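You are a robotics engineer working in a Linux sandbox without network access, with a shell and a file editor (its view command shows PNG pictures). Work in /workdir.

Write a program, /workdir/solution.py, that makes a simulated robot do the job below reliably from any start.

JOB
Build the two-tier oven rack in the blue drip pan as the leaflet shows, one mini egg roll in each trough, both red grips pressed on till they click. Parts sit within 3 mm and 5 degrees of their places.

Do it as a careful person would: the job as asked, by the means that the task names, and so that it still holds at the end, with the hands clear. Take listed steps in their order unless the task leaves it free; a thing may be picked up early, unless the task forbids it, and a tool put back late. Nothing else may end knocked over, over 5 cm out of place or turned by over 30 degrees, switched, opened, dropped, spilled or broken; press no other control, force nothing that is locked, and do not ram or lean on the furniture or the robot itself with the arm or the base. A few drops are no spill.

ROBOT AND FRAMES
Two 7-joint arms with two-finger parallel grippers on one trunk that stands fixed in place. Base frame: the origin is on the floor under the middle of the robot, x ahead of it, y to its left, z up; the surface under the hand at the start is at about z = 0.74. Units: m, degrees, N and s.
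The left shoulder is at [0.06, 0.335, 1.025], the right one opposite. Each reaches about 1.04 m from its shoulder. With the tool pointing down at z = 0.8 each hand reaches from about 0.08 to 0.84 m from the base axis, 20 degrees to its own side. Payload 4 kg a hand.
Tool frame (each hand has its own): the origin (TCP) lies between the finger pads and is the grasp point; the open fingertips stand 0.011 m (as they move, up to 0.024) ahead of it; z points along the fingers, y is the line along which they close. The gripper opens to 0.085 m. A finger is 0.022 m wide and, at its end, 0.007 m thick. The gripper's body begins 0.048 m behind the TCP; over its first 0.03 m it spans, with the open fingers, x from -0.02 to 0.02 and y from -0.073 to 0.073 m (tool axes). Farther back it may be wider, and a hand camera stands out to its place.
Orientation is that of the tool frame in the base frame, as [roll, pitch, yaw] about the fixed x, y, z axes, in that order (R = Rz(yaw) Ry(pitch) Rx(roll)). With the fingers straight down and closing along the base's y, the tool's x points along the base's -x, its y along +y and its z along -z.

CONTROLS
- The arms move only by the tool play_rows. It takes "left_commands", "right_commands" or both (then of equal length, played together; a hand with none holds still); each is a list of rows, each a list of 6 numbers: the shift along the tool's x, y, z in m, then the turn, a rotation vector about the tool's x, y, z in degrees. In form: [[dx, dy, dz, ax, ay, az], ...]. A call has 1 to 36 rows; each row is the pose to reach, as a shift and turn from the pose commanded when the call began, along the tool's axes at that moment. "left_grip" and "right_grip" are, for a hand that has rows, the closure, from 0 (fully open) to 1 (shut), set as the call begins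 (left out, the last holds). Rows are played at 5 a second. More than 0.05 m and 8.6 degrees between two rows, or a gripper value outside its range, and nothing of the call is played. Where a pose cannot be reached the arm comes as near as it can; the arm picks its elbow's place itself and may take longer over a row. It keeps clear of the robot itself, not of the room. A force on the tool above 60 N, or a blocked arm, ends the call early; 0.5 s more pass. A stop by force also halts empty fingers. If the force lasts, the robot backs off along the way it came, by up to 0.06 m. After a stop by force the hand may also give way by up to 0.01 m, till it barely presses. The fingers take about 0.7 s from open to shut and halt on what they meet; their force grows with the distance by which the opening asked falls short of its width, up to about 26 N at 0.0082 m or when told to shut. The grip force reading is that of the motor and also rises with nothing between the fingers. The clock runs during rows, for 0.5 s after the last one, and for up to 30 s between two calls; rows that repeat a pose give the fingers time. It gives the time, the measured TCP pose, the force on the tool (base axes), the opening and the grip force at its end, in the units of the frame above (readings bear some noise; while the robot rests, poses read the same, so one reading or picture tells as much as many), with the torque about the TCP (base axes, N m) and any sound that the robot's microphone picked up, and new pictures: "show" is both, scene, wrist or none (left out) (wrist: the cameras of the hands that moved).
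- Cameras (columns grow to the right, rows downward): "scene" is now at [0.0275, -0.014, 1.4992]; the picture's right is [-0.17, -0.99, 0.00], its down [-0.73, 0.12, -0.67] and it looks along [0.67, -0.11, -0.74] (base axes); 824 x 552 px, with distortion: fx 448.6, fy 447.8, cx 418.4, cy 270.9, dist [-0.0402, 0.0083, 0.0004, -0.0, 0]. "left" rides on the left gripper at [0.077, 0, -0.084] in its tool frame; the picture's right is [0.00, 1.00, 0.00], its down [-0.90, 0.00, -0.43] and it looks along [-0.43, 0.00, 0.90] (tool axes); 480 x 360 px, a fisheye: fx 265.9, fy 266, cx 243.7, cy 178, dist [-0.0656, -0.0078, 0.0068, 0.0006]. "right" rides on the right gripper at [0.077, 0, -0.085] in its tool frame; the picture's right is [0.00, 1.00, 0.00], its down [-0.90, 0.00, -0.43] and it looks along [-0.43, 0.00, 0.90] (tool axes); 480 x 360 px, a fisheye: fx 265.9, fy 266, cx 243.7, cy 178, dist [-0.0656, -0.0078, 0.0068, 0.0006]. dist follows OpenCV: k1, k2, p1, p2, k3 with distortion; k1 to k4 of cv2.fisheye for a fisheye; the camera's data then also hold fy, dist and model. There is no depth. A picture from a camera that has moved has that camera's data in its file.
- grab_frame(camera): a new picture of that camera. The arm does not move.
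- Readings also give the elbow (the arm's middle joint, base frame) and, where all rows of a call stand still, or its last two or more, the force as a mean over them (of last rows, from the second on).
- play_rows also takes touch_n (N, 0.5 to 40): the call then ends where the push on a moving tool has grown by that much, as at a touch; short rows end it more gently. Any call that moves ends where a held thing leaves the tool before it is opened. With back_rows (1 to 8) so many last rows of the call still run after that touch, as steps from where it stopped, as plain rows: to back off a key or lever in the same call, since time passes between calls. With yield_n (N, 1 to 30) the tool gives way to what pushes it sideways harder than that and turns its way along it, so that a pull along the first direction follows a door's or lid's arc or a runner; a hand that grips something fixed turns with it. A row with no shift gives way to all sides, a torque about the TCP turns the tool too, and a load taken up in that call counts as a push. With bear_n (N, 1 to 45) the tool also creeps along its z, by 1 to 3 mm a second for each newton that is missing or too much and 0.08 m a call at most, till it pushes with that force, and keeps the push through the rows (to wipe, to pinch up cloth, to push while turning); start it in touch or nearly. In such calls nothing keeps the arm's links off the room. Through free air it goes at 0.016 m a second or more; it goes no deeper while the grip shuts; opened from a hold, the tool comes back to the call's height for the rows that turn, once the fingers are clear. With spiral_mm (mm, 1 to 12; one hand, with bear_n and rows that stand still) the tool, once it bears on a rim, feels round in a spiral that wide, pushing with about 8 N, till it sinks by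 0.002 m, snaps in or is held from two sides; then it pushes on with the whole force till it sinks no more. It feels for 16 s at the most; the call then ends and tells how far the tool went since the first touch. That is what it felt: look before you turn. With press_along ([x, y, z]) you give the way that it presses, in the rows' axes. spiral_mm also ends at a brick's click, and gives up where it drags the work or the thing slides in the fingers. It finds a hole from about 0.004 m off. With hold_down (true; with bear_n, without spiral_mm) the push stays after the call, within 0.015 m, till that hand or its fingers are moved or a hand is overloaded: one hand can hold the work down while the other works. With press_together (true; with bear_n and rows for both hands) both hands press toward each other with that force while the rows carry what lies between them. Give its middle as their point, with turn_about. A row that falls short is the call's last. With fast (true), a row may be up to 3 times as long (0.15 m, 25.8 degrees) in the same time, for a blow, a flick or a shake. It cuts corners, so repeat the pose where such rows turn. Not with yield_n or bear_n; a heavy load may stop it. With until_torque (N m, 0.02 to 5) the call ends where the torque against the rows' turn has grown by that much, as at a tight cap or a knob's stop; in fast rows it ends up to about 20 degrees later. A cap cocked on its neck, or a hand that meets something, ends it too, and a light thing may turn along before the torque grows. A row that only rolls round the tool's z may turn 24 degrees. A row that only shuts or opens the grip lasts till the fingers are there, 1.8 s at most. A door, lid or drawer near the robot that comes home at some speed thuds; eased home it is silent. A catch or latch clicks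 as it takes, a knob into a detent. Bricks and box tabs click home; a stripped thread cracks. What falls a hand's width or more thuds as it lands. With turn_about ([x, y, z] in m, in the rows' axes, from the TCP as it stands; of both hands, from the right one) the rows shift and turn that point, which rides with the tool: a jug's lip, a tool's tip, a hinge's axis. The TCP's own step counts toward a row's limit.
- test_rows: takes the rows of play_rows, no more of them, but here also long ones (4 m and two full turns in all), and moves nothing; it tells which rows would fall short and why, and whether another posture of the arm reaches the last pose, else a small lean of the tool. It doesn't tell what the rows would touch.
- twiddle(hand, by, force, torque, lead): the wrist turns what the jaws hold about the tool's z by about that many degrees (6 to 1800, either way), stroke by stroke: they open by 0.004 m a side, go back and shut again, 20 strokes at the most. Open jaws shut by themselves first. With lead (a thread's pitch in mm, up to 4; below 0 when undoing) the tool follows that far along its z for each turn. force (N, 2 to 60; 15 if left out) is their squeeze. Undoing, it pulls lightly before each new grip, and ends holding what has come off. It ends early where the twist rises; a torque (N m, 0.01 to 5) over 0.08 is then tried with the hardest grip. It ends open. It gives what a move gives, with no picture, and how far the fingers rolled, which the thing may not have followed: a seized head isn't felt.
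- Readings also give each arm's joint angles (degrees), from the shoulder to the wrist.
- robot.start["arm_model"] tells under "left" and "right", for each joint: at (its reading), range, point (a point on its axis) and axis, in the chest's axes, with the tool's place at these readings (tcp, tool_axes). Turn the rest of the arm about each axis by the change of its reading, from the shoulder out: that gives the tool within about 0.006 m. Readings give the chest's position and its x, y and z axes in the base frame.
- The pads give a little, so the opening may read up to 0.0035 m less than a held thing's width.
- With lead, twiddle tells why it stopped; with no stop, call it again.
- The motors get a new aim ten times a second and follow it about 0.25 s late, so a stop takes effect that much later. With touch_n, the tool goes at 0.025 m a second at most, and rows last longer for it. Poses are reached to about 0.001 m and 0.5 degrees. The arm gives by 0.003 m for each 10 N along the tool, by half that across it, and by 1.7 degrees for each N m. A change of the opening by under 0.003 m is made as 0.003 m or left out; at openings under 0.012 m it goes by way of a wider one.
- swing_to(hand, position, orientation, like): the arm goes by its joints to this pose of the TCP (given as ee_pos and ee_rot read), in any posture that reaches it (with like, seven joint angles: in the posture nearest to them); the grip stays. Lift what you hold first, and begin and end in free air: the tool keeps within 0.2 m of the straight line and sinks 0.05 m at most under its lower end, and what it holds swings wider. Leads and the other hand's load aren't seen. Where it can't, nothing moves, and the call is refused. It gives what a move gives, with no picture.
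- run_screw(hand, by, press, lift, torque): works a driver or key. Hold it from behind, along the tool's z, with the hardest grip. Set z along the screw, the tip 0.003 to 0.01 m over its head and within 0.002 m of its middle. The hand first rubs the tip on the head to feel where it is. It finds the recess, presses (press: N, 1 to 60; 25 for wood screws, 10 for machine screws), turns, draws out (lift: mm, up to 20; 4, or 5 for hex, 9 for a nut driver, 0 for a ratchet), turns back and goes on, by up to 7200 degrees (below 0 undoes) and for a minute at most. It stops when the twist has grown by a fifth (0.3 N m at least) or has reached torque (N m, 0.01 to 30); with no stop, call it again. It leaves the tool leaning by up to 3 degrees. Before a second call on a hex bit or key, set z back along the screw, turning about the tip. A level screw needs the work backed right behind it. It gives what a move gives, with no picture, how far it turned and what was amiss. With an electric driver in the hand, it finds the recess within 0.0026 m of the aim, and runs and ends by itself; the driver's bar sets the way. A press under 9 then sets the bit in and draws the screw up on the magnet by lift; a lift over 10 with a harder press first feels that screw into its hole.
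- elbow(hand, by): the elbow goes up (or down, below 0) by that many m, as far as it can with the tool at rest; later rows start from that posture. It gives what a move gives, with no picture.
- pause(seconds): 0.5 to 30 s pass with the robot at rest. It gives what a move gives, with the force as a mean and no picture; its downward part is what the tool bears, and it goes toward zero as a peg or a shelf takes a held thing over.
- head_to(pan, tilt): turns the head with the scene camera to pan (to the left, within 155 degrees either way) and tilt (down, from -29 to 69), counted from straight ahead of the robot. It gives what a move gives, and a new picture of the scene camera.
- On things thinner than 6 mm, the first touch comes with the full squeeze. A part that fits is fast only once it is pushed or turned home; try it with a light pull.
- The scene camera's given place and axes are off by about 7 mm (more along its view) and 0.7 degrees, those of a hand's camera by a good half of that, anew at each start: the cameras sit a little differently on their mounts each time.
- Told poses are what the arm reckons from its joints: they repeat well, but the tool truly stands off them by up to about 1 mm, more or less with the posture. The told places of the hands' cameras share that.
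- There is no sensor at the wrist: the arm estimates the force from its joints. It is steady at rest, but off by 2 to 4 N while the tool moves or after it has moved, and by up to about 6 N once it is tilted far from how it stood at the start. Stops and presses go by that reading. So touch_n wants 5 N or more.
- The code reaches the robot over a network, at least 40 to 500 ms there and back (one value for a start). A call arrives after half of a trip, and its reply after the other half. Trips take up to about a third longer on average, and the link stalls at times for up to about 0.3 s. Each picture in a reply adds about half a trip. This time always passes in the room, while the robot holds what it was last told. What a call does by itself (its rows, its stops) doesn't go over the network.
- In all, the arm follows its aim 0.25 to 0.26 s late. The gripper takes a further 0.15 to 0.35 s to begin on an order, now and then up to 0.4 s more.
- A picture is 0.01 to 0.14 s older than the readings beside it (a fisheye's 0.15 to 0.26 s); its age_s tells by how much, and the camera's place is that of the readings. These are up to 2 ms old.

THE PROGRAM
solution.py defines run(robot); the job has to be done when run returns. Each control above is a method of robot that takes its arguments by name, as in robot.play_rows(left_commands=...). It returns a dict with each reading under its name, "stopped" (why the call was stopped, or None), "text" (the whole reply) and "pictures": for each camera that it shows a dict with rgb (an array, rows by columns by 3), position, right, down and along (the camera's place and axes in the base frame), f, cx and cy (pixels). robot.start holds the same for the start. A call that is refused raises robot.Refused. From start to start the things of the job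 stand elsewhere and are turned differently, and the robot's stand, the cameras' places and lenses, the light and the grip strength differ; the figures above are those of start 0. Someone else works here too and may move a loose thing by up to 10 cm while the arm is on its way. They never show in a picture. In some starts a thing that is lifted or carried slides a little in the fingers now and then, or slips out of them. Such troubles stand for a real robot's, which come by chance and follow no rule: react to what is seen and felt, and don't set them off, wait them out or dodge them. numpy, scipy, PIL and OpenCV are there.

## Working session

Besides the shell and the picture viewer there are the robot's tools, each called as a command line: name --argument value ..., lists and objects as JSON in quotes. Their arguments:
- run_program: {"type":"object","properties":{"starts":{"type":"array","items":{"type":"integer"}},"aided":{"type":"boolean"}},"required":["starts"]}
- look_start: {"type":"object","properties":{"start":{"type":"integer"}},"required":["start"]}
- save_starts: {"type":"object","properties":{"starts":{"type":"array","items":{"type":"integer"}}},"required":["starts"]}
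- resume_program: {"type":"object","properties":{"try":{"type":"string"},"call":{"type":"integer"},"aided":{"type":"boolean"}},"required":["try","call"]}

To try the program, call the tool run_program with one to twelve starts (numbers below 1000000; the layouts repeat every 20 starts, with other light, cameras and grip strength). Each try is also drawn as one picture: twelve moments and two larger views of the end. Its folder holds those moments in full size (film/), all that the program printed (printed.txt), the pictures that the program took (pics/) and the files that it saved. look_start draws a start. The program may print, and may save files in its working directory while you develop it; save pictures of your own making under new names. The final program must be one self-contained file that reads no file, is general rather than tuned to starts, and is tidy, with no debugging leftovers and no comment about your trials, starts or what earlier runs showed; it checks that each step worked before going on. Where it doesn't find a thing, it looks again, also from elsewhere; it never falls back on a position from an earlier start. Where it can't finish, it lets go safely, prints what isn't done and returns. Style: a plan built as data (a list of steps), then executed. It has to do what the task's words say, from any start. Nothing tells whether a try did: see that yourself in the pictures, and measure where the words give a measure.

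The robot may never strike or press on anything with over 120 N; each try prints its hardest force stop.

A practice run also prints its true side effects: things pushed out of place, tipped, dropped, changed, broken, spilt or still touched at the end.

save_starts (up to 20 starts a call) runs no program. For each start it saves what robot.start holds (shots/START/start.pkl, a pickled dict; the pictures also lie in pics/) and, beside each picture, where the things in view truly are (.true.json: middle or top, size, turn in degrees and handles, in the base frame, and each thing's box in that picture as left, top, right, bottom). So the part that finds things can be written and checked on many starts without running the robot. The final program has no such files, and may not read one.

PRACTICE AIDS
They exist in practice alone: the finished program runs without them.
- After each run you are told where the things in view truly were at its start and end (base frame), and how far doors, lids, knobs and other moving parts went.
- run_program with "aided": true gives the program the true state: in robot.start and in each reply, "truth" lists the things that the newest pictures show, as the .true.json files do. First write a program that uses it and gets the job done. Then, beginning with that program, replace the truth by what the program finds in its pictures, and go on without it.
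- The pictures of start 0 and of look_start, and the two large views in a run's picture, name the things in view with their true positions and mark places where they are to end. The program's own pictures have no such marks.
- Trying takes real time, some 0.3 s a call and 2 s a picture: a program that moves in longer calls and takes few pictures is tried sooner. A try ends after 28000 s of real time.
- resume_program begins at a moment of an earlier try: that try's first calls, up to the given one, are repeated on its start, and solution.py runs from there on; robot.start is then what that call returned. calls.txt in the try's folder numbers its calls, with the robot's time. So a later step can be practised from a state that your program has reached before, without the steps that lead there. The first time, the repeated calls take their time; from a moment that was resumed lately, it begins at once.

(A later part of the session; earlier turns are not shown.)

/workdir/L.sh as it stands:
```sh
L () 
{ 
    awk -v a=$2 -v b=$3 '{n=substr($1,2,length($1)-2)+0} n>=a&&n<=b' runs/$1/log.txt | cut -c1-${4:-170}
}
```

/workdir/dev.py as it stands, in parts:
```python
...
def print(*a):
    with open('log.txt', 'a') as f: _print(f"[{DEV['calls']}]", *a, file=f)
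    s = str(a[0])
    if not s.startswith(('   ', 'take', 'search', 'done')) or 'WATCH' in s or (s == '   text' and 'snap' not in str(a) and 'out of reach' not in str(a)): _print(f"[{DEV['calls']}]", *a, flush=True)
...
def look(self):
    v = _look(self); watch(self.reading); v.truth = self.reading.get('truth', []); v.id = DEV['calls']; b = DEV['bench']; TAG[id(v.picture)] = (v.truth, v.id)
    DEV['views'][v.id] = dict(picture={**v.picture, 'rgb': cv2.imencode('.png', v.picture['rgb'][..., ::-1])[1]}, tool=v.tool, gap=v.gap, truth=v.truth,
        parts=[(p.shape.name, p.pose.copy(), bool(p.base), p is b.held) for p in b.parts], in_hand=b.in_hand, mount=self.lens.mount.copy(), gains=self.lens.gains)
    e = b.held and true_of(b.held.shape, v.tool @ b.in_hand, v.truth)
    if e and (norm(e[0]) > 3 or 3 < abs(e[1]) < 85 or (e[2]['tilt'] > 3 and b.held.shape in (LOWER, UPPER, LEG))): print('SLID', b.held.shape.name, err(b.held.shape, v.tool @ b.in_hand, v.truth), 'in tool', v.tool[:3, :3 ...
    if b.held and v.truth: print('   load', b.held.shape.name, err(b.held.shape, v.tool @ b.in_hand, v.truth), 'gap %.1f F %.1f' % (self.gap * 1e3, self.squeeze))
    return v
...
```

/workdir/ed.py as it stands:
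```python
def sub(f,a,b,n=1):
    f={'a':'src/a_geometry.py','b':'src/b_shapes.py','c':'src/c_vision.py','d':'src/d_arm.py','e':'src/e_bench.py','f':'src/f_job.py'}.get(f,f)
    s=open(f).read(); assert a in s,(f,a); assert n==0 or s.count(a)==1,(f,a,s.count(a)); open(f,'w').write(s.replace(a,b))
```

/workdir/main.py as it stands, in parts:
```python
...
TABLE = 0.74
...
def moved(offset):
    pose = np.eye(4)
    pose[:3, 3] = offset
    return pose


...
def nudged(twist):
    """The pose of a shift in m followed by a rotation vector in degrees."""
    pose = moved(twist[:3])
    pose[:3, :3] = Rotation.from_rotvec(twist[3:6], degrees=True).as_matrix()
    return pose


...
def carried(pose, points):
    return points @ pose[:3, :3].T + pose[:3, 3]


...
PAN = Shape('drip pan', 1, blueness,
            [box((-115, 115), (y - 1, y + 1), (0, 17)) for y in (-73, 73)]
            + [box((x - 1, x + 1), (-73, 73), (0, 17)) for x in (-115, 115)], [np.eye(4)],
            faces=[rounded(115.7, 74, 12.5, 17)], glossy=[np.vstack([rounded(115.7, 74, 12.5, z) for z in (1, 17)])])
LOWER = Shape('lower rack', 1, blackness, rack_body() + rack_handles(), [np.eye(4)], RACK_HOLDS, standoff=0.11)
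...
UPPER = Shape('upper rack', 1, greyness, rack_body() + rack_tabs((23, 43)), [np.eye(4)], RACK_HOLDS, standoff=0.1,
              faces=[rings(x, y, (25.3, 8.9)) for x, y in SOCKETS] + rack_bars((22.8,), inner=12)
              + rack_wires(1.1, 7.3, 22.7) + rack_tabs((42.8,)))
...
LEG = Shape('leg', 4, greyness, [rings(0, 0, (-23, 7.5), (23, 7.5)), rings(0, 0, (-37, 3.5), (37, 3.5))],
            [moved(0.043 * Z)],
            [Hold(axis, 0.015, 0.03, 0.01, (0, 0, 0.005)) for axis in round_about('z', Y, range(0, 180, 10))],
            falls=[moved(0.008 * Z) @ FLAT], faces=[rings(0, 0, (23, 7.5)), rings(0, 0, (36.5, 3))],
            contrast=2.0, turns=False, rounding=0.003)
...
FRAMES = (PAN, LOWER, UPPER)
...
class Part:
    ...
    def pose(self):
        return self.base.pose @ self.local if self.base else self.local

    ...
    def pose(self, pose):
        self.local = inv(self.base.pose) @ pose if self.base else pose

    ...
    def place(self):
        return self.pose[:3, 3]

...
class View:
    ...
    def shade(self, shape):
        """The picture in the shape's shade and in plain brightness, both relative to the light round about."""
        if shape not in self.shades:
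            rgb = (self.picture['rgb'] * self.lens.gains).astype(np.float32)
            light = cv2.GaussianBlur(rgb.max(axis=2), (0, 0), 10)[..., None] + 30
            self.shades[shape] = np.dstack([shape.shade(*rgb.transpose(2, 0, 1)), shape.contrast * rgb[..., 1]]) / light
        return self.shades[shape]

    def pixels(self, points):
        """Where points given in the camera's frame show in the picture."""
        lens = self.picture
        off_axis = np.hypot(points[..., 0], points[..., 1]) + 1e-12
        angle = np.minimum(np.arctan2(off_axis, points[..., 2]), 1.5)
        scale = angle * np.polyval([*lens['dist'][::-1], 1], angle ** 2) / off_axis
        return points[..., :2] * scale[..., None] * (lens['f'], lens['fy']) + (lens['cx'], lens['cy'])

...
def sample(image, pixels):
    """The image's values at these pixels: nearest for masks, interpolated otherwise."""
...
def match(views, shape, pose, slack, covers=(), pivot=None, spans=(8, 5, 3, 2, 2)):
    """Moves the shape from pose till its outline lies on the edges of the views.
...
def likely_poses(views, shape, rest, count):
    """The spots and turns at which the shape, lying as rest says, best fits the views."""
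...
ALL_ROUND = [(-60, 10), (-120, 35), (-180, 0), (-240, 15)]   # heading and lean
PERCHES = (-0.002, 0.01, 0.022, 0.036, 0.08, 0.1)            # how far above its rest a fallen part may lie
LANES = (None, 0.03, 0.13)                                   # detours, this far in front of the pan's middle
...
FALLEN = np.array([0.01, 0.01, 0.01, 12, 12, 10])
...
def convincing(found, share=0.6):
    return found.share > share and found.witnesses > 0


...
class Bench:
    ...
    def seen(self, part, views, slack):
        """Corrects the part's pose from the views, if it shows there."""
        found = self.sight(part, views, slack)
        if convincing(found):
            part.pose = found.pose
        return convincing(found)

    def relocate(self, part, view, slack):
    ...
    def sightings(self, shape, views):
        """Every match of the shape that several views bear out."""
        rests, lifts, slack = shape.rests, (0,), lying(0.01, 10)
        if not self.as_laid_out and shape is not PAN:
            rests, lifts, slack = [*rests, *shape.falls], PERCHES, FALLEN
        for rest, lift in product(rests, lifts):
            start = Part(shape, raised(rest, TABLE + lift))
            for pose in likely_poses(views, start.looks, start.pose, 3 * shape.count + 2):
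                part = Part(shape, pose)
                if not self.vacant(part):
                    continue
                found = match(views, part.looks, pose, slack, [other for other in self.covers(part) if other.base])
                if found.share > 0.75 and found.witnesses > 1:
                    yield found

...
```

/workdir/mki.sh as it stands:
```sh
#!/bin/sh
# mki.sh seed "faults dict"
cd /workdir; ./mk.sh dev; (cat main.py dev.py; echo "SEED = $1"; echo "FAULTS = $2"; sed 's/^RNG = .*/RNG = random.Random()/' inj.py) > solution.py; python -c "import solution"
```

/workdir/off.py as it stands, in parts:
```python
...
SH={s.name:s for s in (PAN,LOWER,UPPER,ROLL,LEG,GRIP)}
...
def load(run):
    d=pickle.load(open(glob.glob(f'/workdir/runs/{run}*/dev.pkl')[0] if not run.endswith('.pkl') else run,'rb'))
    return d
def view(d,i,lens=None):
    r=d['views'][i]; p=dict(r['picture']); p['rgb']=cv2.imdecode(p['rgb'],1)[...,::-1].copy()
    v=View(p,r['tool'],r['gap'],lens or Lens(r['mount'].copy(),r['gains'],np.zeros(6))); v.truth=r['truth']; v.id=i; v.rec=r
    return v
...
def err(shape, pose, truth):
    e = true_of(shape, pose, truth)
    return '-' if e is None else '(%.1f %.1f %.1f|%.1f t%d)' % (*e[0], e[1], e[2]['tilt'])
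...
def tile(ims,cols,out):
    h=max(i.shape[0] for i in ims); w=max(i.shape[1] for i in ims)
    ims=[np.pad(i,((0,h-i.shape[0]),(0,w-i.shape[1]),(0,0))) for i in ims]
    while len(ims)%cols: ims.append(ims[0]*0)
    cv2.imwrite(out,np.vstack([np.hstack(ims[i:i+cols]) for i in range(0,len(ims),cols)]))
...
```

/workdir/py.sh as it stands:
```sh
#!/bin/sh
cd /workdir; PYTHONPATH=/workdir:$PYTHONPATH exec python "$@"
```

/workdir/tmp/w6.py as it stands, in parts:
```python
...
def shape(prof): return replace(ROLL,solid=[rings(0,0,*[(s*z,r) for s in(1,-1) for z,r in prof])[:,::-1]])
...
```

run_program --starts '[37,38,39]' --aided true

```text
start 37: the program ran to its end; ended at 1308 s after 466 calls; force stops 0; side effects: none; picture: runs/042_start37/film.png
truly, at the start (base frame, m): blue drip pan middle [0.518, -0.182, 0.749], turned -77.0 degrees; black lower rack middle [0.349, -0.464, 0.763], turned 96.0 degrees; silver upper rack middle [0.641, -0.488, 0.762], turned 167.0 degrees; rack leg middle [0.374, -0.106, 0.783], turned -86.0 degrees; rack leg middle [0.376, -0.146, 0.783], turned -86.0 degrees; rack leg middle [0.379, -0.186, 0.783], turned -86.0 degrees; rack leg middle [0.381, -0.226, 0.783], turned -86.0 degrees; mini egg roll middle [0.433, 0.178, 0.757], turned -5.0 degrees; mini egg roll middle [0.429, 0.126, 0.757], turned -5.0 degrees; mini egg roll middle [0.424, 0.074, 0.757], turned -5.0 degrees; mini egg roll middle [0.419, 0.022, 0.757], turned -5.0 degrees; mini egg roll middle [0.553, 0.167, 0.757], turned -5.0 degrees; mini egg roll middle [0.548, 0.115, 0.757], turned -5.0 degrees; mini egg roll middle [0.543, 0.063, 0.757], turned -5.0 degrees; mini egg roll middle [0.539, 0.012, 0.757], turned -5.0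 degrees; red grip middle [0.287, 0.097, 0.748], turned -147.0 degrees
truly, at the end (base frame, m): blue drip pan middle [0.518, -0.182, 0.749], turned -77.0 degrees; black lower rack middle [0.518, -0.182, 0.767], turned 103.0 degrees; silver upper rack middle [0.53, -0.235, 0.824], turned 103.0 degrees; rack leg middle [0.484, -0.293, 0.793], turned -84.0 degrees; rack leg middle [0.439, -0.097, 0.793], turned -83.0 degrees; rack leg middle [0.552, -0.072, 0.793], turned -83.0 degrees; rack leg middle [0.597, -0.267, 0.793], turned -83.0 degrees; mini egg roll middle [0.433, 0.178, 0.757], turned -5.0 degrees; mini egg roll middle [0.522, -0.203, 0.769], turned 13.0 degrees; mini egg roll middle [0.512, -0.16, 0.769], turned 13.0 degrees; mini egg roll middle [0.503, -0.117, 0.769], turned 13.0 degrees; mini egg roll middle [0.553, 0.167, 0.757], turned -5.0 degrees; mini egg roll middle [0.548, 0.115, 0.757], turned -5.0 degrees; mini egg roll middle [0.543, 0.063, 0.757], turned -5.0 degrees; mini egg roll middle [0.532, -0.246, 0.769], turned 13.0 degrees; red grip middle [0.287, 0.097, 0.748], turned -147.0 degrees
[48] INJECT pan lower rack [ 33.04 -54.08   0.  ]
[52] SLID lower rack (0.6 -0.6 0.2|-0.0 t9) in tool [-0.79  0.21 -0.2 ]
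[56] SLID lower rack (-0.6 -0.1 -0.8|-0.1 t20) in tool [-0.73 -0.52  0.52]
[58] SLID lower rack (-0.4 0.0 -0.3|0.1 t10) in tool [-0.38 -0.02  0.31]
[65] SLID lower rack (-0.3 -0.5 -0.0|0.3 t20) in tool [-0.49 -0.07 -0.27]
[67] SLID lower rack (-0.4 -0.4 0.8|0.1 t10) in tool [-0.39  0.39 -0.79]
[69] lower rack into the pan: the drip pan is not where it was
[116] INJECT pan egg roll [-78.42 -12.24   0.  ]
[137] egg roll into the lower trough at 22 mm: the lower rack is not where it was
[199] INJECT pan leg [  4.67 -38.61   0.  ]
[203] SLID leg (0.3 -0.3 -0.3|0.0 t10) in tool [0.34 0.16 0.33]
[206] SLID leg (-0.2 0.2 -0.5|0.0 t10) in tool [ 0.23 -0.09  0.53]
[208] SLID leg (-0.3 -0.0 -0.7|0.0 t30) in tool [-0.45 -0.24  0.51]
[212] SLID leg (0.3 -1.1 -0.2|0.0 t10) in tool [1.07 0.31 0.35]
[215] SLID leg (-0.7 -0.1 -1.0|0.0 t10) in tool [ 0.12 -0.62  1.01]
[217] SLID leg (-0.1 0.3 -0.5|0.0 t30) in tool [-0.01 -0.23  0.52]
[221] SLID leg (0.1 -1.2 0.0|0.0 t10) in tool [1.1  0.54 0.16]
[221] leg into the socket at -100, -58 mm: the lower rack is not where it was
[222] SLID leg (0.0 -1.2 -0.1|0.0 t10) in tool [1.08 0.57 0.25]
[259] INJECT pan upper rack [  4.63 -51.94   0.  ]
[263] SLID upper rack (-0.3 0.3 1.1|0.4 t20) in tool [-0.02 -0.05 -1.23]
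[271]    WATCH silver upper rack [0.53, -0.235, 0.824] 103.0 19
[291] upper rack on to the legs: the drip pan is not where it was
[295] check the lower tier: the upper rack is not where it was
[325] check the lower tier: found no upper rack
[347] check the lower tier: found no upper rack
[369] check the lower tier: found no upper rack
[392] check the lower tier: found no upper rack
[416] check the lower tier: found no upper rack
[442] check the lower tier: found no upper rack
[464] check the lower tier: found no upper rack
[465] not done: check the lower tier; upper rack on to the legs; red grip on to the tab at -100 mm; red grip on to the tab at 100 mm; egg roll into the upper trough at -66 mm; egg roll into the upper trough at 66 mm; egg roll into the upper trough at -22 mm; egg roll into the upper trough at 22 mm; check the upper tier
[465] VERDICT CHECK lower rack 0.0/0.0/0 egg roll 79.8/72.0/0 leg 0.6/0.6/0 upper rack 56.1/56.1/0
[465] cpu 265 views 193

start 38: the program ran to its end; ended at 2157 s after 680 calls; force stops 0; side effects: none; picture: runs/042_start38/film.png
truly, at the start (base frame, m): blue drip pan middle [0.547, -0.271, 0.749], turned 100.0 degrees; black lower rack middle [0.394, -0.53, 0.763], turned 21.0 degrees; silver upper rack middle [0.669, -0.52, 0.762], turned -1.0 degrees; rack leg middle [0.388, -0.176, 0.783], turned -83.0 degrees; rack leg middle [0.393, -0.216, 0.783], turned -83.0 degrees; rack leg middle [0.398, -0.255, 0.783], turned -83.0 degrees; rack leg middle [0.403, -0.295, 0.783], turned -83.0 degrees; mini egg roll middle [0.381, 0.18, 0.757], turned -12.0 degrees; mini egg roll middle [0.37, 0.129, 0.757], turned -12.0 degrees; mini egg roll middle [0.359, 0.078, 0.757], turned -12.0 degrees; mini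 egg roll middle [0.348, 0.028, 0.757], turned -12.0 degrees; mini egg roll middle [0.498, 0.155, 0.757], turned -12.0 degrees; mini egg roll middle [0.487, 0.104, 0.757], turned -12.0 degrees; mini egg roll middle [0.476, 0.053, 0.757], turned -12.0 degrees; mini egg roll middle [0.465, 0.002, 0.757], turned -12.0 degrees; red grip middle [0.33, -0.092, 0.748], turned -146.0 degrees
truly, at the end (base frame, m): blue drip pan middle [0.548, -0.278, 0.749], turned 101.0 degrees; black lower rack middle [0.549, -0.28, 0.767], turned 101.0 degrees; silver upper rack middle [0.669, -0.52, 0.762], turned -1.0 degrees; rack leg middle [0.473, -0.193, 0.793], turned -88.0 degrees; rack leg middle [0.503, -0.24, 0.751], turned -176.0 degrees; rack leg middle [0.587, -0.171, 0.793], turned -89.0 degrees; rack leg middle [0.624, -0.367, 0.793], turned -70.0 degrees; mini egg roll middle [0.381, 0.18, 0.757], turned -12.0 degrees; mini egg roll middle [0.337, 0.078, 0.758], turned 69.0 degrees; mini egg roll middle [0.55, -0.257, 0.769], turned 11.0 degrees; mini egg roll middle [0.548, -0.212, 0.769], turned 11.0 degrees; mini egg roll middle [0.498, 0.155, 0.757], turned -12.0 degrees; mini egg roll middle [0.487, 0.104, 0.757], turned -12.0 degrees; mini egg roll middle [0.561, -0.344, 0.769], turned 11.0 degrees; mini egg roll middle [0.553, -0.301, 0.769], turned 11.0 degrees; red grip middle [0.33, -0.092, 0.748], turned -146.0 degrees
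as
[71] SLID lower rack (0.2 -2.3 2.1|0.4 t15) in tool [ 2.45  0.95 -1.74]
[117] INJECT pan egg roll [-41.27 -15.89   0.  ]
[138] egg roll into the lower trough at 22 mm: the lower rack is not where it was
[151]    WATCH mini egg roll [0.337, 0.078, 0.758] 69.0 82
[151] egg roll into the lower trough at 66 mm: the egg roll has moved
[204] INJECT pan leg [  1.04 -20.9    0.  ]
[213] GAUGED slide 0.7
[217]    text ['the right tool went since the first touch: [0.0029, -0.0028, -0.0139]', 'stopped in row 3 (right hand): it sank and bears again, or is held from two sides; the commanded pose is now the measured one']
[222]    WATCH rack leg [0.482, -0.203, 0.781] -82.0 7
[225] leg into the socket at -100, -58 mm: the leg sits 3.6 mm off its place, or askew
[237] SLID leg (0.2 0.5 -0.0|0.0 t10) in tool [ 0.44 -0.34  0.1 ]
[239] SLID leg (-0.8 0.6 0.3|0.0 t10) in tool [ 0.94 -0.36 -0.1 ]
[241] SLID leg (0.0 0.9 0.1|0.0 t30) in tool [ 0.74 -0.43  0.33]
[245] SLID leg (0.5 -0.6 0.6|0.0 t10) in tool [ 0.91 -0.16 -0.42]
[248] SLID leg (-1.0 0.8 -0.1|0.0 t10) in tool [ 1.14 -0.46  0.34]
[250] SLID leg (-0.0 0.6 0.4|0.0 t30) in tool [ 0.65 -0.35 -0.08]
[254] SLID leg (-0.5 -0.9 -0.1|0.0 t10) in tool [0.53 0.92 0.22]
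[254] leg into the socket at -100, -58 mm: the lower rack is not where it was
[255] SLID leg (0.5 -0.9 -0.2|0.0 t10) in tool [1.01 0.06 0.4 ]
[270]    WATCH rack leg [0.491, -0.207, 0.751] 7.0 90
[278] leg into the socket at 100, -58 mm: the fingers did not close on the leg
[356] leg into the socket at 100, -58 mm: found no leg
[398] leg into the socket at 100, -58 mm: found no leg
[450] leg into the socket at 100, -58 mm: found no leg
[504] leg into the socket at 100, -58 mm: found no leg
[573] leg into the socket at 100, -58 mm: the fingers did not close on the leg
[582] leg into the socket at 100, -58 mm: the fingers did not close on the leg
[584]    WATCH rack leg [0.503, -0.236, 0.751] -177.0 90
[678] leg into the socket at 100, -58 mm: the fingers did not close on the leg
[679] not done: leg into the socket at 100, -58 mm; check the lower tier; upper rack on to the legs; red grip on to the tab at -100 mm; red grip on to the tab at 100 mm; egg roll into the upper trough at -66 mm; egg roll into the upper trough at 66 mm; egg roll into the upper trough at -22 mm; egg roll into the upper trough at 22 mm; check the upper tier
[679] VERDICT CHECK lower rack 2.2/2.2/0 egg roll 248.3/73.1/77 leg 115.0/115.6/0 upper rack 278.9/281.0/78
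[679] cpu 605 views 277

start 39: the program ran to its end; ended at 1319 s after 564 calls; force stops 0; side effects: none; picture: runs/042_start39/film.png
truly, at the start (base frame, m): blue drip pan middle [0.652, -0.171, 0.749], turned -85.0 degrees; black lower rack middle [0.619, -0.448, 0.763], turned -100.0 degrees; silver upper rack middle [0.842, -0.492, 0.762], turned 1.0 degrees; rack leg middle [0.528, -0.08, 0.783], turned -90.0 degrees; rack leg middle [0.528, -0.12, 0.783], turned -90.0 degrees; rack leg middle [0.527, -0.16, 0.783], turned -90.0 degrees; rack leg middle [0.527, -0.2, 0.783], turned -90.0 degrees; mini egg roll middle [0.523, 0.187, 0.757], turned -6.0 degrees; mini egg roll middle [0.517, 0.135, 0.757], turned -6.0 degrees; mini egg roll middle [0.511, 0.083, 0.757], turned -6.0 degrees; mini egg roll middle [0.505, 0.032, 0.757], turned -6.0 degrees; mini egg roll middle [0.642, 0.173, 0.757], turned -6.0 degrees; mini egg roll middle [0.636, 0.121, 0.757], turned -6.0 degrees; mini egg roll middle [0.63, 0.07, 0.757], turned -6.0 degrees; mini egg roll middle [0.625, 0.018, 0.757], turned -6.0 degrees; red grip middle [0.525, -0.278, 0.748], turned -143.0 degrees
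truly, at the end (base frame, m): blue drip pan middle [0.652, -0.171, 0.749], turned -85.0 degrees; black lower rack middle [0.649, -0.171, 0.767], turned -85.0 degrees; silver upper rack middle [0.649, -0.172, 0.838], turned 95.0 degrees; rack leg middle [0.601, -0.276, 0.793], turned -96.0 degrees; rack leg middle [0.582, -0.077, 0.793], turned -97.0 degrees; rack leg middle [0.698, -0.066, 0.793], turned -96.0 degrees; rack leg middle [0.716, -0.265, 0.793], turned -94.0 degrees; mini egg roll middle [0.644, -0.106, 0.841], turned 5.0 degrees; mini egg roll middle [0.651, -0.194, 0.769], turned 5.0 degrees; mini egg roll middle [0.648, -0.15, 0.769], turned 5.0 degrees; mini egg roll middle [0.644, -0.106, 0.769], turned 5.0 degrees; mini egg roll middle [0.652, -0.193, 0.841], turned 5.0 degrees; mini egg roll middle [0.648, -0.149, 0.841], turned 5.0 degrees; mini egg roll middle [0.657, -0.237, 0.841], turned 5.0 degrees; mini egg roll middle [0.656, -0.237, 0.769], turned 5.0 degrees; red grip middle [0.658, -0.271, 0.858], turned -85.0 degrees
0.52]
[82] SLID lower rack (0.2 0.3 -0.5|0.3 t10) in tool [-0.32 -0.26  0.45]
[82] lower rack into the pan: the drip pan is not where it was
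[83] SLID lower rack (0.2 0.3 -0.6|0.3 t10) in tool [-0.34 -0.26  0.55]
[128] INJECT pan egg roll [-15.44 -58.36   0.  ]
[149] egg roll into the lower trough at 22 mm: the lower rack is not where it was
[214] INJECT pan leg [-37.53  -7.04   0.  ]
[219] SLID leg (0.4 -0.1 -0.0|0.0 t10) in tool [-0.09  0.39 -0.  ]
[221] SLID leg (0.3 0.2 0.3|0.0 t10) in tool [ 0.06  0.38 -0.29]
[223] SLID leg (0.8 0.5 0.4|0.0 t30) in tool [0.88 0.42 0.08]
[227] SLID leg (0.7 -1.0 0.3|0.0 t10) in tool [ 1.25 -0.15 -0.05]
[230] SLID leg (0.3 0.7 -0.2|0.0 t10) in tool [0.45 0.57 0.29]
[232] SLID leg (0.1 0.1 0.4|0.0 t30) in tool [ 0.35  0.04 -0.27]
[236] SLID leg (0.6 -1.1 0.7|0.0 t10) in tool [ 1.32  0.05 -0.46]
[236] leg into the socket at -100, -58 mm: the lower rack is not where it was
[237] SLID leg (0.6 -1.1 0.6|0.0 t10) in tool [ 1.31  0.05 -0.36]
[283] INJECT pan upper rack [-41.31 -41.95   0.  ]
[289] SLID upper rack (-0.4 -0.2 1.1|-0.3 t15) in tool [ 0.3  -0.43 -1.1 ]
[291] SLID upper rack (0.4 -0.5 0.3|-0.2 t15) in tool [-0.57  0.14 -0.45]
[293] SLID upper rack (-0.1 -0.6 0.2|0.1 t5) in tool [-0.42  0.25 -0.42]
[295] SLID upper rack (0.2 0.2 0.8|-0.2 t25) in tool [ 0.22 -0.23 -0.84]
[297] SLID upper rack (-0.0 0.3 0.4|-0.0 t15) in tool [-0.21 -0.15 -0.48]
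[300] SLID upper rack (-0.2 -0.1 0.8|-0.3 t15) in tool [ 0.3 -0.2 -0.8]
[302] SLID upper rack (-0.5 -0.3 0.4|-0.1 t5) in tool [-0.4  -0.13 -0.59]
[304] SLID upper rack (0.0 0.4 0.8|-0.1 t25) in tool [ 0.02 -0.35 -0.84]
[306] SLID upper rack (0.6 0.2 0.9|0.2 t15) in tool [ 0.24 -0.62 -0.91]
[306] upper rack on to the legs: the drip pan is not where it was
[307] SLID upper rack (0.6 0.2 0.9|0.2 t15) in tool [ 0.24 -0.62 -0.91]
[391]    WATCH red grip [0.452, -0.269, 0.748] 17.0 90
[391] red grip on to the tab at 100 mm: the red grip has moved
[395] red grip on to the tab at 100 mm: the red grip is not where it was
[436] INJECT pan red grip [ 22.67 -12.32   0.  ]
[464] SLID red grip (0.2 -1.0 -3.1|-89.8 t11) in tool [-1.96 -0.35  2.61]
[466] red grip on to the tab at 100 mm: something is in the way
[467] SLID red grip (0.2 -0.1 -4.3|-90.0 t19) in tool [-2.1   0.27  3.81]
[493] red grip on to the tab at 100 mm: the upper rack is not where it was
[563] VERDICT CHECK lower rack 3.0/3.0/0 egg roll 2.4/3.1/0 leg 1.1/3.6/0 upper rack 1.0/3.2/0 red grip 0.7/2.7/0
[563] cpu 113 views 197
```

```bash
cd /workdir; cat > tmp/tilt.py <<'E'
from off import *
d=load('042_start37'); ids=[i for i in d['views'] if 295<i<=325]; print(ids)
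vs=[view(d,i) for i in ids]
tile([v.picture['rgb'][...,::-1] for v in vs[:6]],3,'tmp/pv.png')
C=[c for c in d['cases'] if c['shape']=='upper rack' and c['views'][-1] in ids]
for c in sorted(C,key=lambda c:-c['out'][1])[:12]:
    T=[t for i in c['views'] for t in d['views'][i]['truth']]
    print(len(c['views']),'%.2f'%c['out'][1],err(UPPER,c['pose'],T),'->',err(UPPER,c['out'][0],T),'tilt %.0f'%np.degrees(np.arccos(c['out'][0][2,2])))
E
./py.sh tmp/tilt.py; source L.sh; L 042_start37 259 296 150 | grep -v load
```

```text
[297, 299, 301, 303, 305, 307, 309, 311, 313, 315, 317, 319, 321, 323, 325]
6 0.49 (-10.0 53.0 -26.0|1.5 t19) -> (-11.2 53.2 -19.3|1.3 t19) tilt 8
11 0.45 (-12.0 51.0 -26.0|-1.4 t19) -> (-11.7 52.5 -22.3|0.9 t19) tilt 5
11 0.42 (-4.0 5.0 38.0|1.5 t19) -> (-3.0 4.6 33.9|0.9 t19) tilt 2
4 0.41 (2.0 1.0 18.0|-1.4 t19) -> (1.8 2.9 15.3|-1.2 t19) tilt 8
11 0.39 (458.0 151.0 -52.0|-39.1 t19) -> (467.9 142.1 -44.7|-43.3 t19) tilt 25
11 0.39 (-6.0 7.0 18.0|4.4 t19) -> (-5.1 6.9 19.0|3.3 t19) tilt 6
6 0.39 (-92.0 683.0 -40.0|-13.0 t19) -> (-97.8 686.0 -43.3|-7.3 t19) tilt 4
6 0.38 (-6.0 5.0 38.0|1.5 t19) -> (-4.6 4.7 33.3|1.5 t19) tilt 1
4 0.36 (-330.0 457.0 -40.0|77.0 t19) -> (-335.1 453.5 -29.7|80.6 t19) tilt 10
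4 0.36 (-270.0 429.0 -26.0|-13.0 t19) -> (-271.2 430.7 -23.4|-14.4 t19) tilt 3
4 0.34 (-288.0 421.0 -40.0|-13.0 t19) -> (-295.0 425.5 -40.7|-16.8 t19) tilt 5
4 0.34 (-344.0 475.0 -52.0|77.0 t19) -> (-350.4 468.9 -54.2|77.6 t19) tilt 2
[259]    took gap 54.1 F 42.2 [-21.6, 53.5, -13.0, 69.3, 12.4, 58.3, -4.9]
[259] INJECT pan upper rack [  4.63 -51.94   0.  ]
[261]    fit upper rack held 0.76/1 moved 1.4 0.4 (-0.2 0.2 1.8|0.7 t0)
[261]    fit upper rack held 0.74/1 moved 6.1 0.4 (-0.2 0.2 1.5|0.8 t0)
[261]    fit upper rack held 0.40/1 moved 3.3 0.9 (-0.1 -1.6 -7.1|1.1 t0)
[261]    fit drip pan  0.46/1 moved 6.5 3.2 (11.0 -51.7 0.0|-0.4 t0)
[263] SLID upper rack (-0.3 0.3 1.1|0.4 t20) in tool [-0.02 -0.05 -1.23]
[263]    fit drip pan  0.60/1 moved 7.3 3.4 (11.9 -53.6 0.0|-0.1 t0)
[266]    lowered short 1.3 [0.7, -0.7, -1.4] [8.8, 36.1, -4.2, 96.3, 4.0, 47.7, -91.8]
[268]    fit drip pan  0.60/1 moved 0.1 0.0 (11.9 -53.6 0.0|-0.0 t0)
[268]    centred upper rack calls 2 lift 2.4 true [ 12. -54.] 0.0 F [0.7, -0.7, -1.4] [1.3, -0.8, -2.4]
[271]    WATCH silver upper rack [0.53, -0.235, 0.824] 103.0 19
[271]    fit drip pan  0.50/1 moved 6.2 0.2 (9.8 -47.8 0.0|-0.3 t0)
[273]    fit drip pan  0.50/1 moved 4.7 0.4 (11.1 -49.0 0.0|-0.5 t0)
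[282] search drip pan 1 missing 0 cpu 53
[291] upper rack on to the legs: the drip pan is not where it was
[291] take upper rack cost 0.2 [  0.53  -0.24   0.84   9.74   2.28 -76.84] -> [  0.35  -0.47   0.77   9.94   1.08 -83.8 ]
[293]    fit upper rack  0.32/1 moved 2.4 1.1 (1.4 -2.2 14.0|-0.9 t19)
[295]    fit upper rack  0.40/1 moved 0.4 0.3 (-0.1 -0.9 14.0|-0.1 t19)
[295] check the lower tier: the upper rack is not where it was
```

View /workdir/tmp/pv.png

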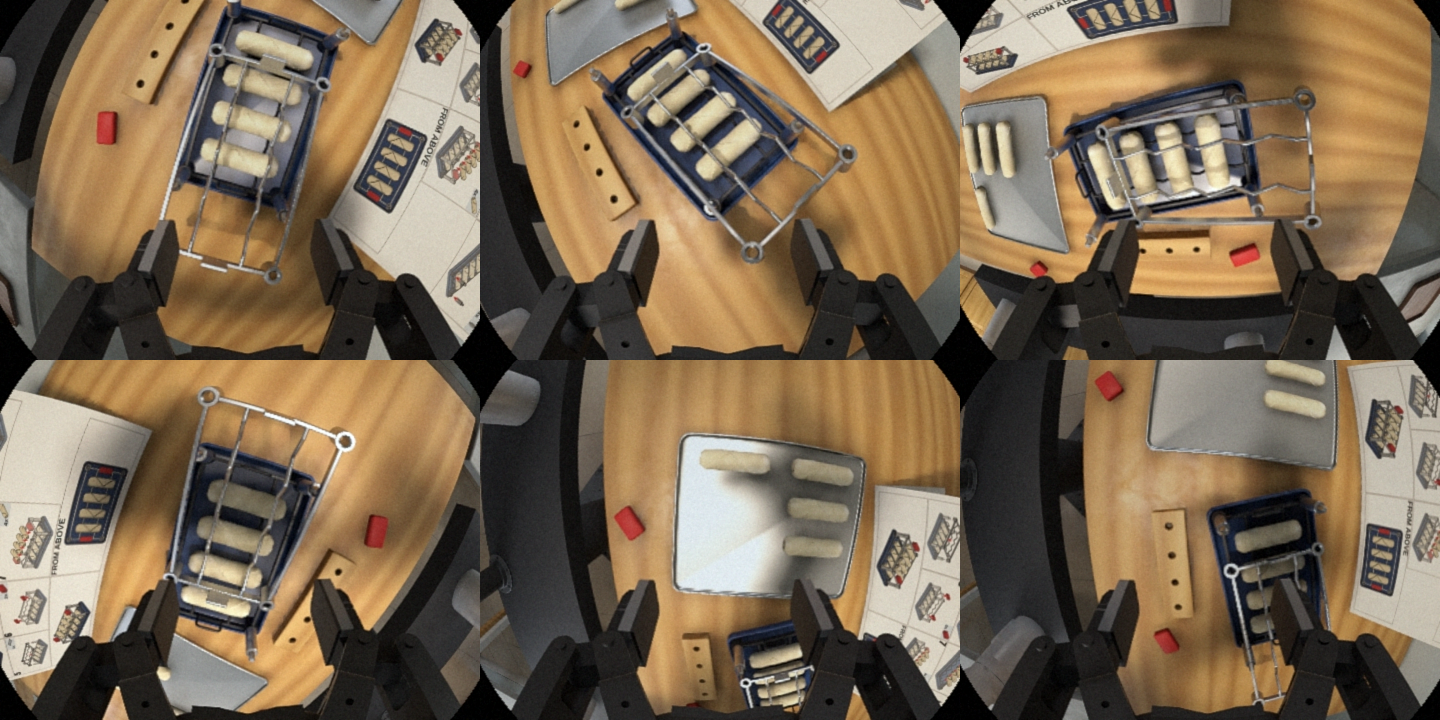

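```bash
cd /workdir; cat > tmp/tilt2.py <<'E'
from off import *
def likely_tilt(views, shape, pose):
    """The pose, shifted and tilted by ever smaller random trials till the shape's thin bars lie on its shade."""
    random = np.random.default_rng(0)
    points = np.vstack([np.linspace(*piece[[0, -1]], 2 + int(norm(piece[0] - piece[-1]) / 0.012))
                        for piece in shape.faces or shape.solid])
    ridges = [cv2.morphologyEx(view.shade(shape)[..., 0].copy(), cv2.MORPH_TOPHAT, np.ones((11, 11))).clip(0, 0.5) * ~view.blind
              for view in views]
    best = np.zeros(6)
    for spread in SPREADS:
        trials = best + spread * random.normal(size=(N, 6)) * (0.003, 0.003, 0.012, 12, 15, 1.5)
        places = np.array([carried(pose @ nudged(trial), points) for trial in trials])
        scores = sum(sample(cv2.GaussianBlur(ridge, (0, 0), 1 + 2 * spread), view.pixels(carried(inv(view.camera), places)))
                     for view, ridge in zip(views, ridges)).mean(axis=1)
        best = trials[scores.argsort()[-K:]].mean(axis=0)
    return pose @ nudged(best)
SPREADS=(1,.7,.5,.3,.2);N=400;K=4
for run,a,b in [('042_start37',295,303),('042_start37',303,316),('040_start27',238,247),('040_start28',239,248),('040_start29',225,234)]:
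    d=load(run); ids=[i for i in d['views'] if a<i<=b]; vs=[view(d,i) for i in ids]; T=[t for v in vs for t in v.truth]
    cov=[Part(SH[n],p) for n,p,bb,h in vs[0].rec['parts'] if bb]; print(run,ids)
    for lift in (0.01,.036,.06,.08,.1):
        t=time.time(); pose=next(likely_poses(vs,UPPER,moved((TABLE+lift)*Z),1)); t1=time.time(); p=likely_tilt(vs,UPPER,pose); t2=time.time()
        m=match(vs,UPPER,p,FALLEN,[c for c in cov if c.place[2]>p[2,3]-.002]); m0=match(vs,UPPER,pose,FALLEN,[c for c in cov if c.place[2]>p[2,3]-.002])
        print('  ',lift,err(UPPER,pose,T),'plain %.2f'%m0.share,'->',err(UPPER,p,T),'->',err(UPPER,m.pose,T),'%.2f tilt %.0f'%(m.share,np.degrees(np.arccos(m.pose[2,2]))),'%.1f %.1f'%(t1-t,t2-t1))
E
./py.sh tmp/tilt2.py
```

```text
042_start37 [297, 299, 301, 303]
   0.01 (-144.0 461.0 -52.0|77.0 t19) plain 0.19 -> (-142.3 468.6 -99.0|77.4 t19) -> (-146.4 474.8 -100.9|77.4 t19) 0.34 tilt 37 0.8 0.1
   0.036 (-270.0 397.0 -26.0|-13.0 t19) plain 0.32 -> (-280.8 397.6 -73.3|-14.5 t19) -> (-289.0 404.1 -83.6|-13.3 t19) 0.45 tilt 39 0.7 0.1
   0.06 (-82.0 387.0 -2.0|77.0 t19) plain 0.23 -> (-69.7 391.1 -34.9|73.8 t19) -> (-68.0 382.7 -29.9|73.1 t19) 0.24 tilt 29 0.8 0.1
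   0.08 (2.0 1.0 18.0|-1.4 t19) plain 0.41 -> (-0.7 -0.4 -0.4|0.2 t19) -> (0.2 -0.6 -0.1|0.1 t19) 0.92 tilt 19 0.7 0.1
   0.1 (0.0 7.0 38.0|-1.4 t19) plain 0.32 -> (-1.6 3.2 2.4|0.7 t19) -> (0.2 -0.6 -0.1|0.1 t19) 0.92 tilt 19 0.9 0.1
042_start37 [305, 307, 309, 311, 313, 315]
   0.01 (-348.0 -143.0 -52.0|-13.0 t19) plain 0.28 -> (-363.1 -133.5 -90.9|-25.4 t19) -> (-359.7 -132.0 -88.7|-22.3 t19) 0.34 tilt 60 0.9 0.2
   0.036 (116.0 57.0 -26.0|13.1 t19) plain 0.22 -> (107.1 41.0 -58.6|26.7 t19) -> (104.2 42.6 -58.7|26.2 t19) 0.27 tilt 51 0.9 0.2
   0.06 (-12.0 57.0 -2.0|1.5 t19) plain 0.43 -> (-6.4 38.8 -67.0|1.0 t19) -> (-6.6 37.5 -66.2|0.1 t19) 0.30 tilt 42 0.8 0.2
   0.08 (-8.0 -15.0 18.0|13.1 t19) plain 0.33 -> (-5.9 -6.1 -38.1|13.1 t19) -> (-6.4 -2.4 -36.4|12.2 t19) 0.21 tilt 15 0.8 0.2
   0.1 (50.0 27.0 38.0|13.1 t19) plain 0.23 -> (31.8 18.2 -10.2|13.4 t19) -> (30.4 17.4 -7.9|11.6 t19) 0.27 tilt 33 0.8 0.2
040_start27 [240, 242, 244, 246]
   0.01 (4.0 -6.0 -28.0|0.7 t8) plain 0.49 -> (-0.0 0.3 -0.3|-0.1 t8) -> (0.1 0.6 -0.0|-0.2 t8) 0.89 tilt 8 0.8 0.1
   0.036 (-2.0 0.0 -2.0|0.7 t8) plain 0.89 -> (-0.2 1.1 0.2|-0.3 t8) -> (0.1 0.6 -0.0|-0.2 t8) 0.89 tilt 8 0.8 0.1
   0.06 (50.0 -30.0 22.0|-89.3 t8) plain 0.24 -> (47.0 -31.3 -5.1|-88.9 t8) -> (47.8 -33.1 -1.9|89.9 t8) 0.29 tilt 9 0.7 0.1
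   0.08 (-54.0 228.0 42.0|-31.2 t8) plain 0.14 -> (-59.9 208.2 -8.5|-23.6 t8) -> (-60.8 206.5 -1.2|-14.9 t8) 0.15 tilt 57 0.7 0.1
   0.1 (-38.0 208.0 62.0|79.1 t8) plain 0.24 -> (-47.7 227.8 36.7|87.7 t8) -> (-40.8 218.2 45.9|87.8 t8) 0.17 tilt 48 0.7 0.2
040_start28 [241, 243, 245, 247]
   0.01 (323.0 296.0 -80.0|-51.5 t0) plain 0.23 -> (337.0 298.8 -144.8|-46.7 t0) -> (337.6 295.7 -143.3|-47.8 t0) 0.27 tilt 46 0.8 0.1
   0.036 (-77.0 220.0 -54.0|-80.5 t0) plain 0.27 -> (-62.4 221.6 -90.4|-85.3 t0) -> (-64.6 222.7 -89.9|-87.2 t0) 0.11 tilt 46 0.7 0.1
   0.06 (5.0 16.0 -30.0|3.7 t0) plain 0.25 -> (-1.1 13.9 -4.4|-0.0 t0) -> (-1.2 11.8 -0.6|0.4 t0) 0.54 tilt 1 0.8 0.1
   0.08 (1.0 2.0 -10.0|0.8 t0) plain 0.86 -> (-0.4 0.2 -1.0|0.1 t0) -> (0.1 -0.2 -0.5|0.4 t0) 0.86 tilt 0 0.7 0.1
   0.1 (-1.0 2.0 10.0|0.8 t0) plain 0.86 -> (-0.5 0.2 -1.0|0.1 t0) -> (0.1 -0.2 -0.5|0.4 t0) 0.86 tilt 0 0.8 0.1
040_start29 [227, 229, 231, 233]
   0.01 (32.0 23.0 -80.0|0.9 t0) plain 0.27 -> (40.2 15.3 -47.1|0.4 t0) -> (39.9 16.5 -46.1|1.2 t0) 0.21 tilt 29 0.8 0.1
   0.036 (-474.0 403.0 -54.0|41.5 t0) plain 0.56 -> (-478.1 410.0 -61.8|47.3 t0) -> (-471.9 412.9 -65.6|37.1 t0) 0.21 tilt 17 0.7 0.1
   0.06 (-36.0 57.0 -30.0|-89.1 t0) plain 0.20 -> (-33.0 50.5 -50.9|89.5 t0) -> (-32.7 49.7 -47.4|88.0 t0) 0.21 tilt 24 0.7 0.1
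   0.08 (0.0 3.0 -10.0|-2.0 t0) plain 0.90 -> (-0.1 -0.0 -1.1|-0.5 t0) -> (0.4 -0.7 -0.2|-0.3 t0) 0.90 tilt 0 0.9 0.2
   0.1 (-4.0 -5.0 10.0|-2.0 t0) plain 0.88 -> (0.1 -0.2 -0.1|-0.5 t0) -> (0.4 -0.7 -0.2|-0.3 t0) 0.90 tilt 0 0.8 0.1
```

```bash
cd /workdir; cat > tmp/e4.py <<'E'
from ed import sub
s=open('src/c_vision.py').read().rstrip('\n')
s+='''


def likely_tilt(views, shape, pose):
    """The pose, shifted and tilted by ever smaller random trials till the shape's thin bars lie on its shade."""
    random = np.random.default_rng(0)
    points = np.vstack([np.linspace(*piece[[0, -1]], 2 + int(norm(piece[0] - piece[-1]) / 0.012))
                        for piece in shape.faces or shape.solid])
    ridges = [cv2.morphologyEx(view.shade(shape)[..., 0], cv2.MORPH_TOPHAT, np.ones((11, 11))).clip(0, 0.5)
              * ~view.blind for view in views]
    best = np.zeros(6)
    for spread in (1, 0.7, 0.5, 0.3, 0.2):
        trials = best + spread * random.normal(size=(400, 6)) * (0.003, 0.003, 0.012, 12, 15, 1.5)
        places = np.array([carried(pose @ nudged(trial), points) for trial in trials])
        scores = sum(sample(cv2.GaussianBlur(ridge, (0, 0), 1 + 2 * spread),
                            view.pixels(carried(inv(view.camera), places))) for view, ridge in zip(views, ridges))
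        best = trials[scores.mean(axis=1).argsort()[-4:]].mean(axis=0)
    return pose @ nudged(best)


'''
open('src/c_vision.py','w').write(s)
sub('e','''            for pose in likely_poses(views, start.looks, start.pose, 3 * shape.count + 2):
                part = Part(shape, pose)
''','''            poses = list(likely_poses(views, start.looks, start.pose, 3 * shape.count + 2))
            if shape in FRAMES and lift > 0:
                poses += [likely_tilt(views, start.looks, pose) for pose in poses[:3]]
            for pose in poses:
                part = Part(shape, pose)
''')
sub('e','PERCHES = (-0.002, 0.01, 0.022, 0.036, 0.08, 0.1)            #','PERCHES = (-0.002, 0.01, 0.022, 0.036, 0.06, 0.08, 0.1)      #')
sub('e','''        if convincing(found):
            part.pose = found.pose
        return convincing(found)
''','''        if there := convincing(found, 0.75 if part.shape is PAN else 0.6):
            part.pose = found.pose
        return there
''')
sub('dev.py',"(e[2]['tilt'] > 3 and b.held.shape in (LOWER, UPPER, LEG))","(abs(e[2]['tilt'] - np.degrees(np.arccos(min(1, abs((v.tool @ b.in_hand)[2, 2]))))) > 3 and b.held.shape in (LOWER, UPPER, LEG))")
E
./py.sh tmp/e4.py; ./mki.sh 2 "{('lower rack',1):(.55,.85),('upper rack',1):(.55,.8),('upper rack',2):(.6,.85)}"
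```

```text
(no output)
```

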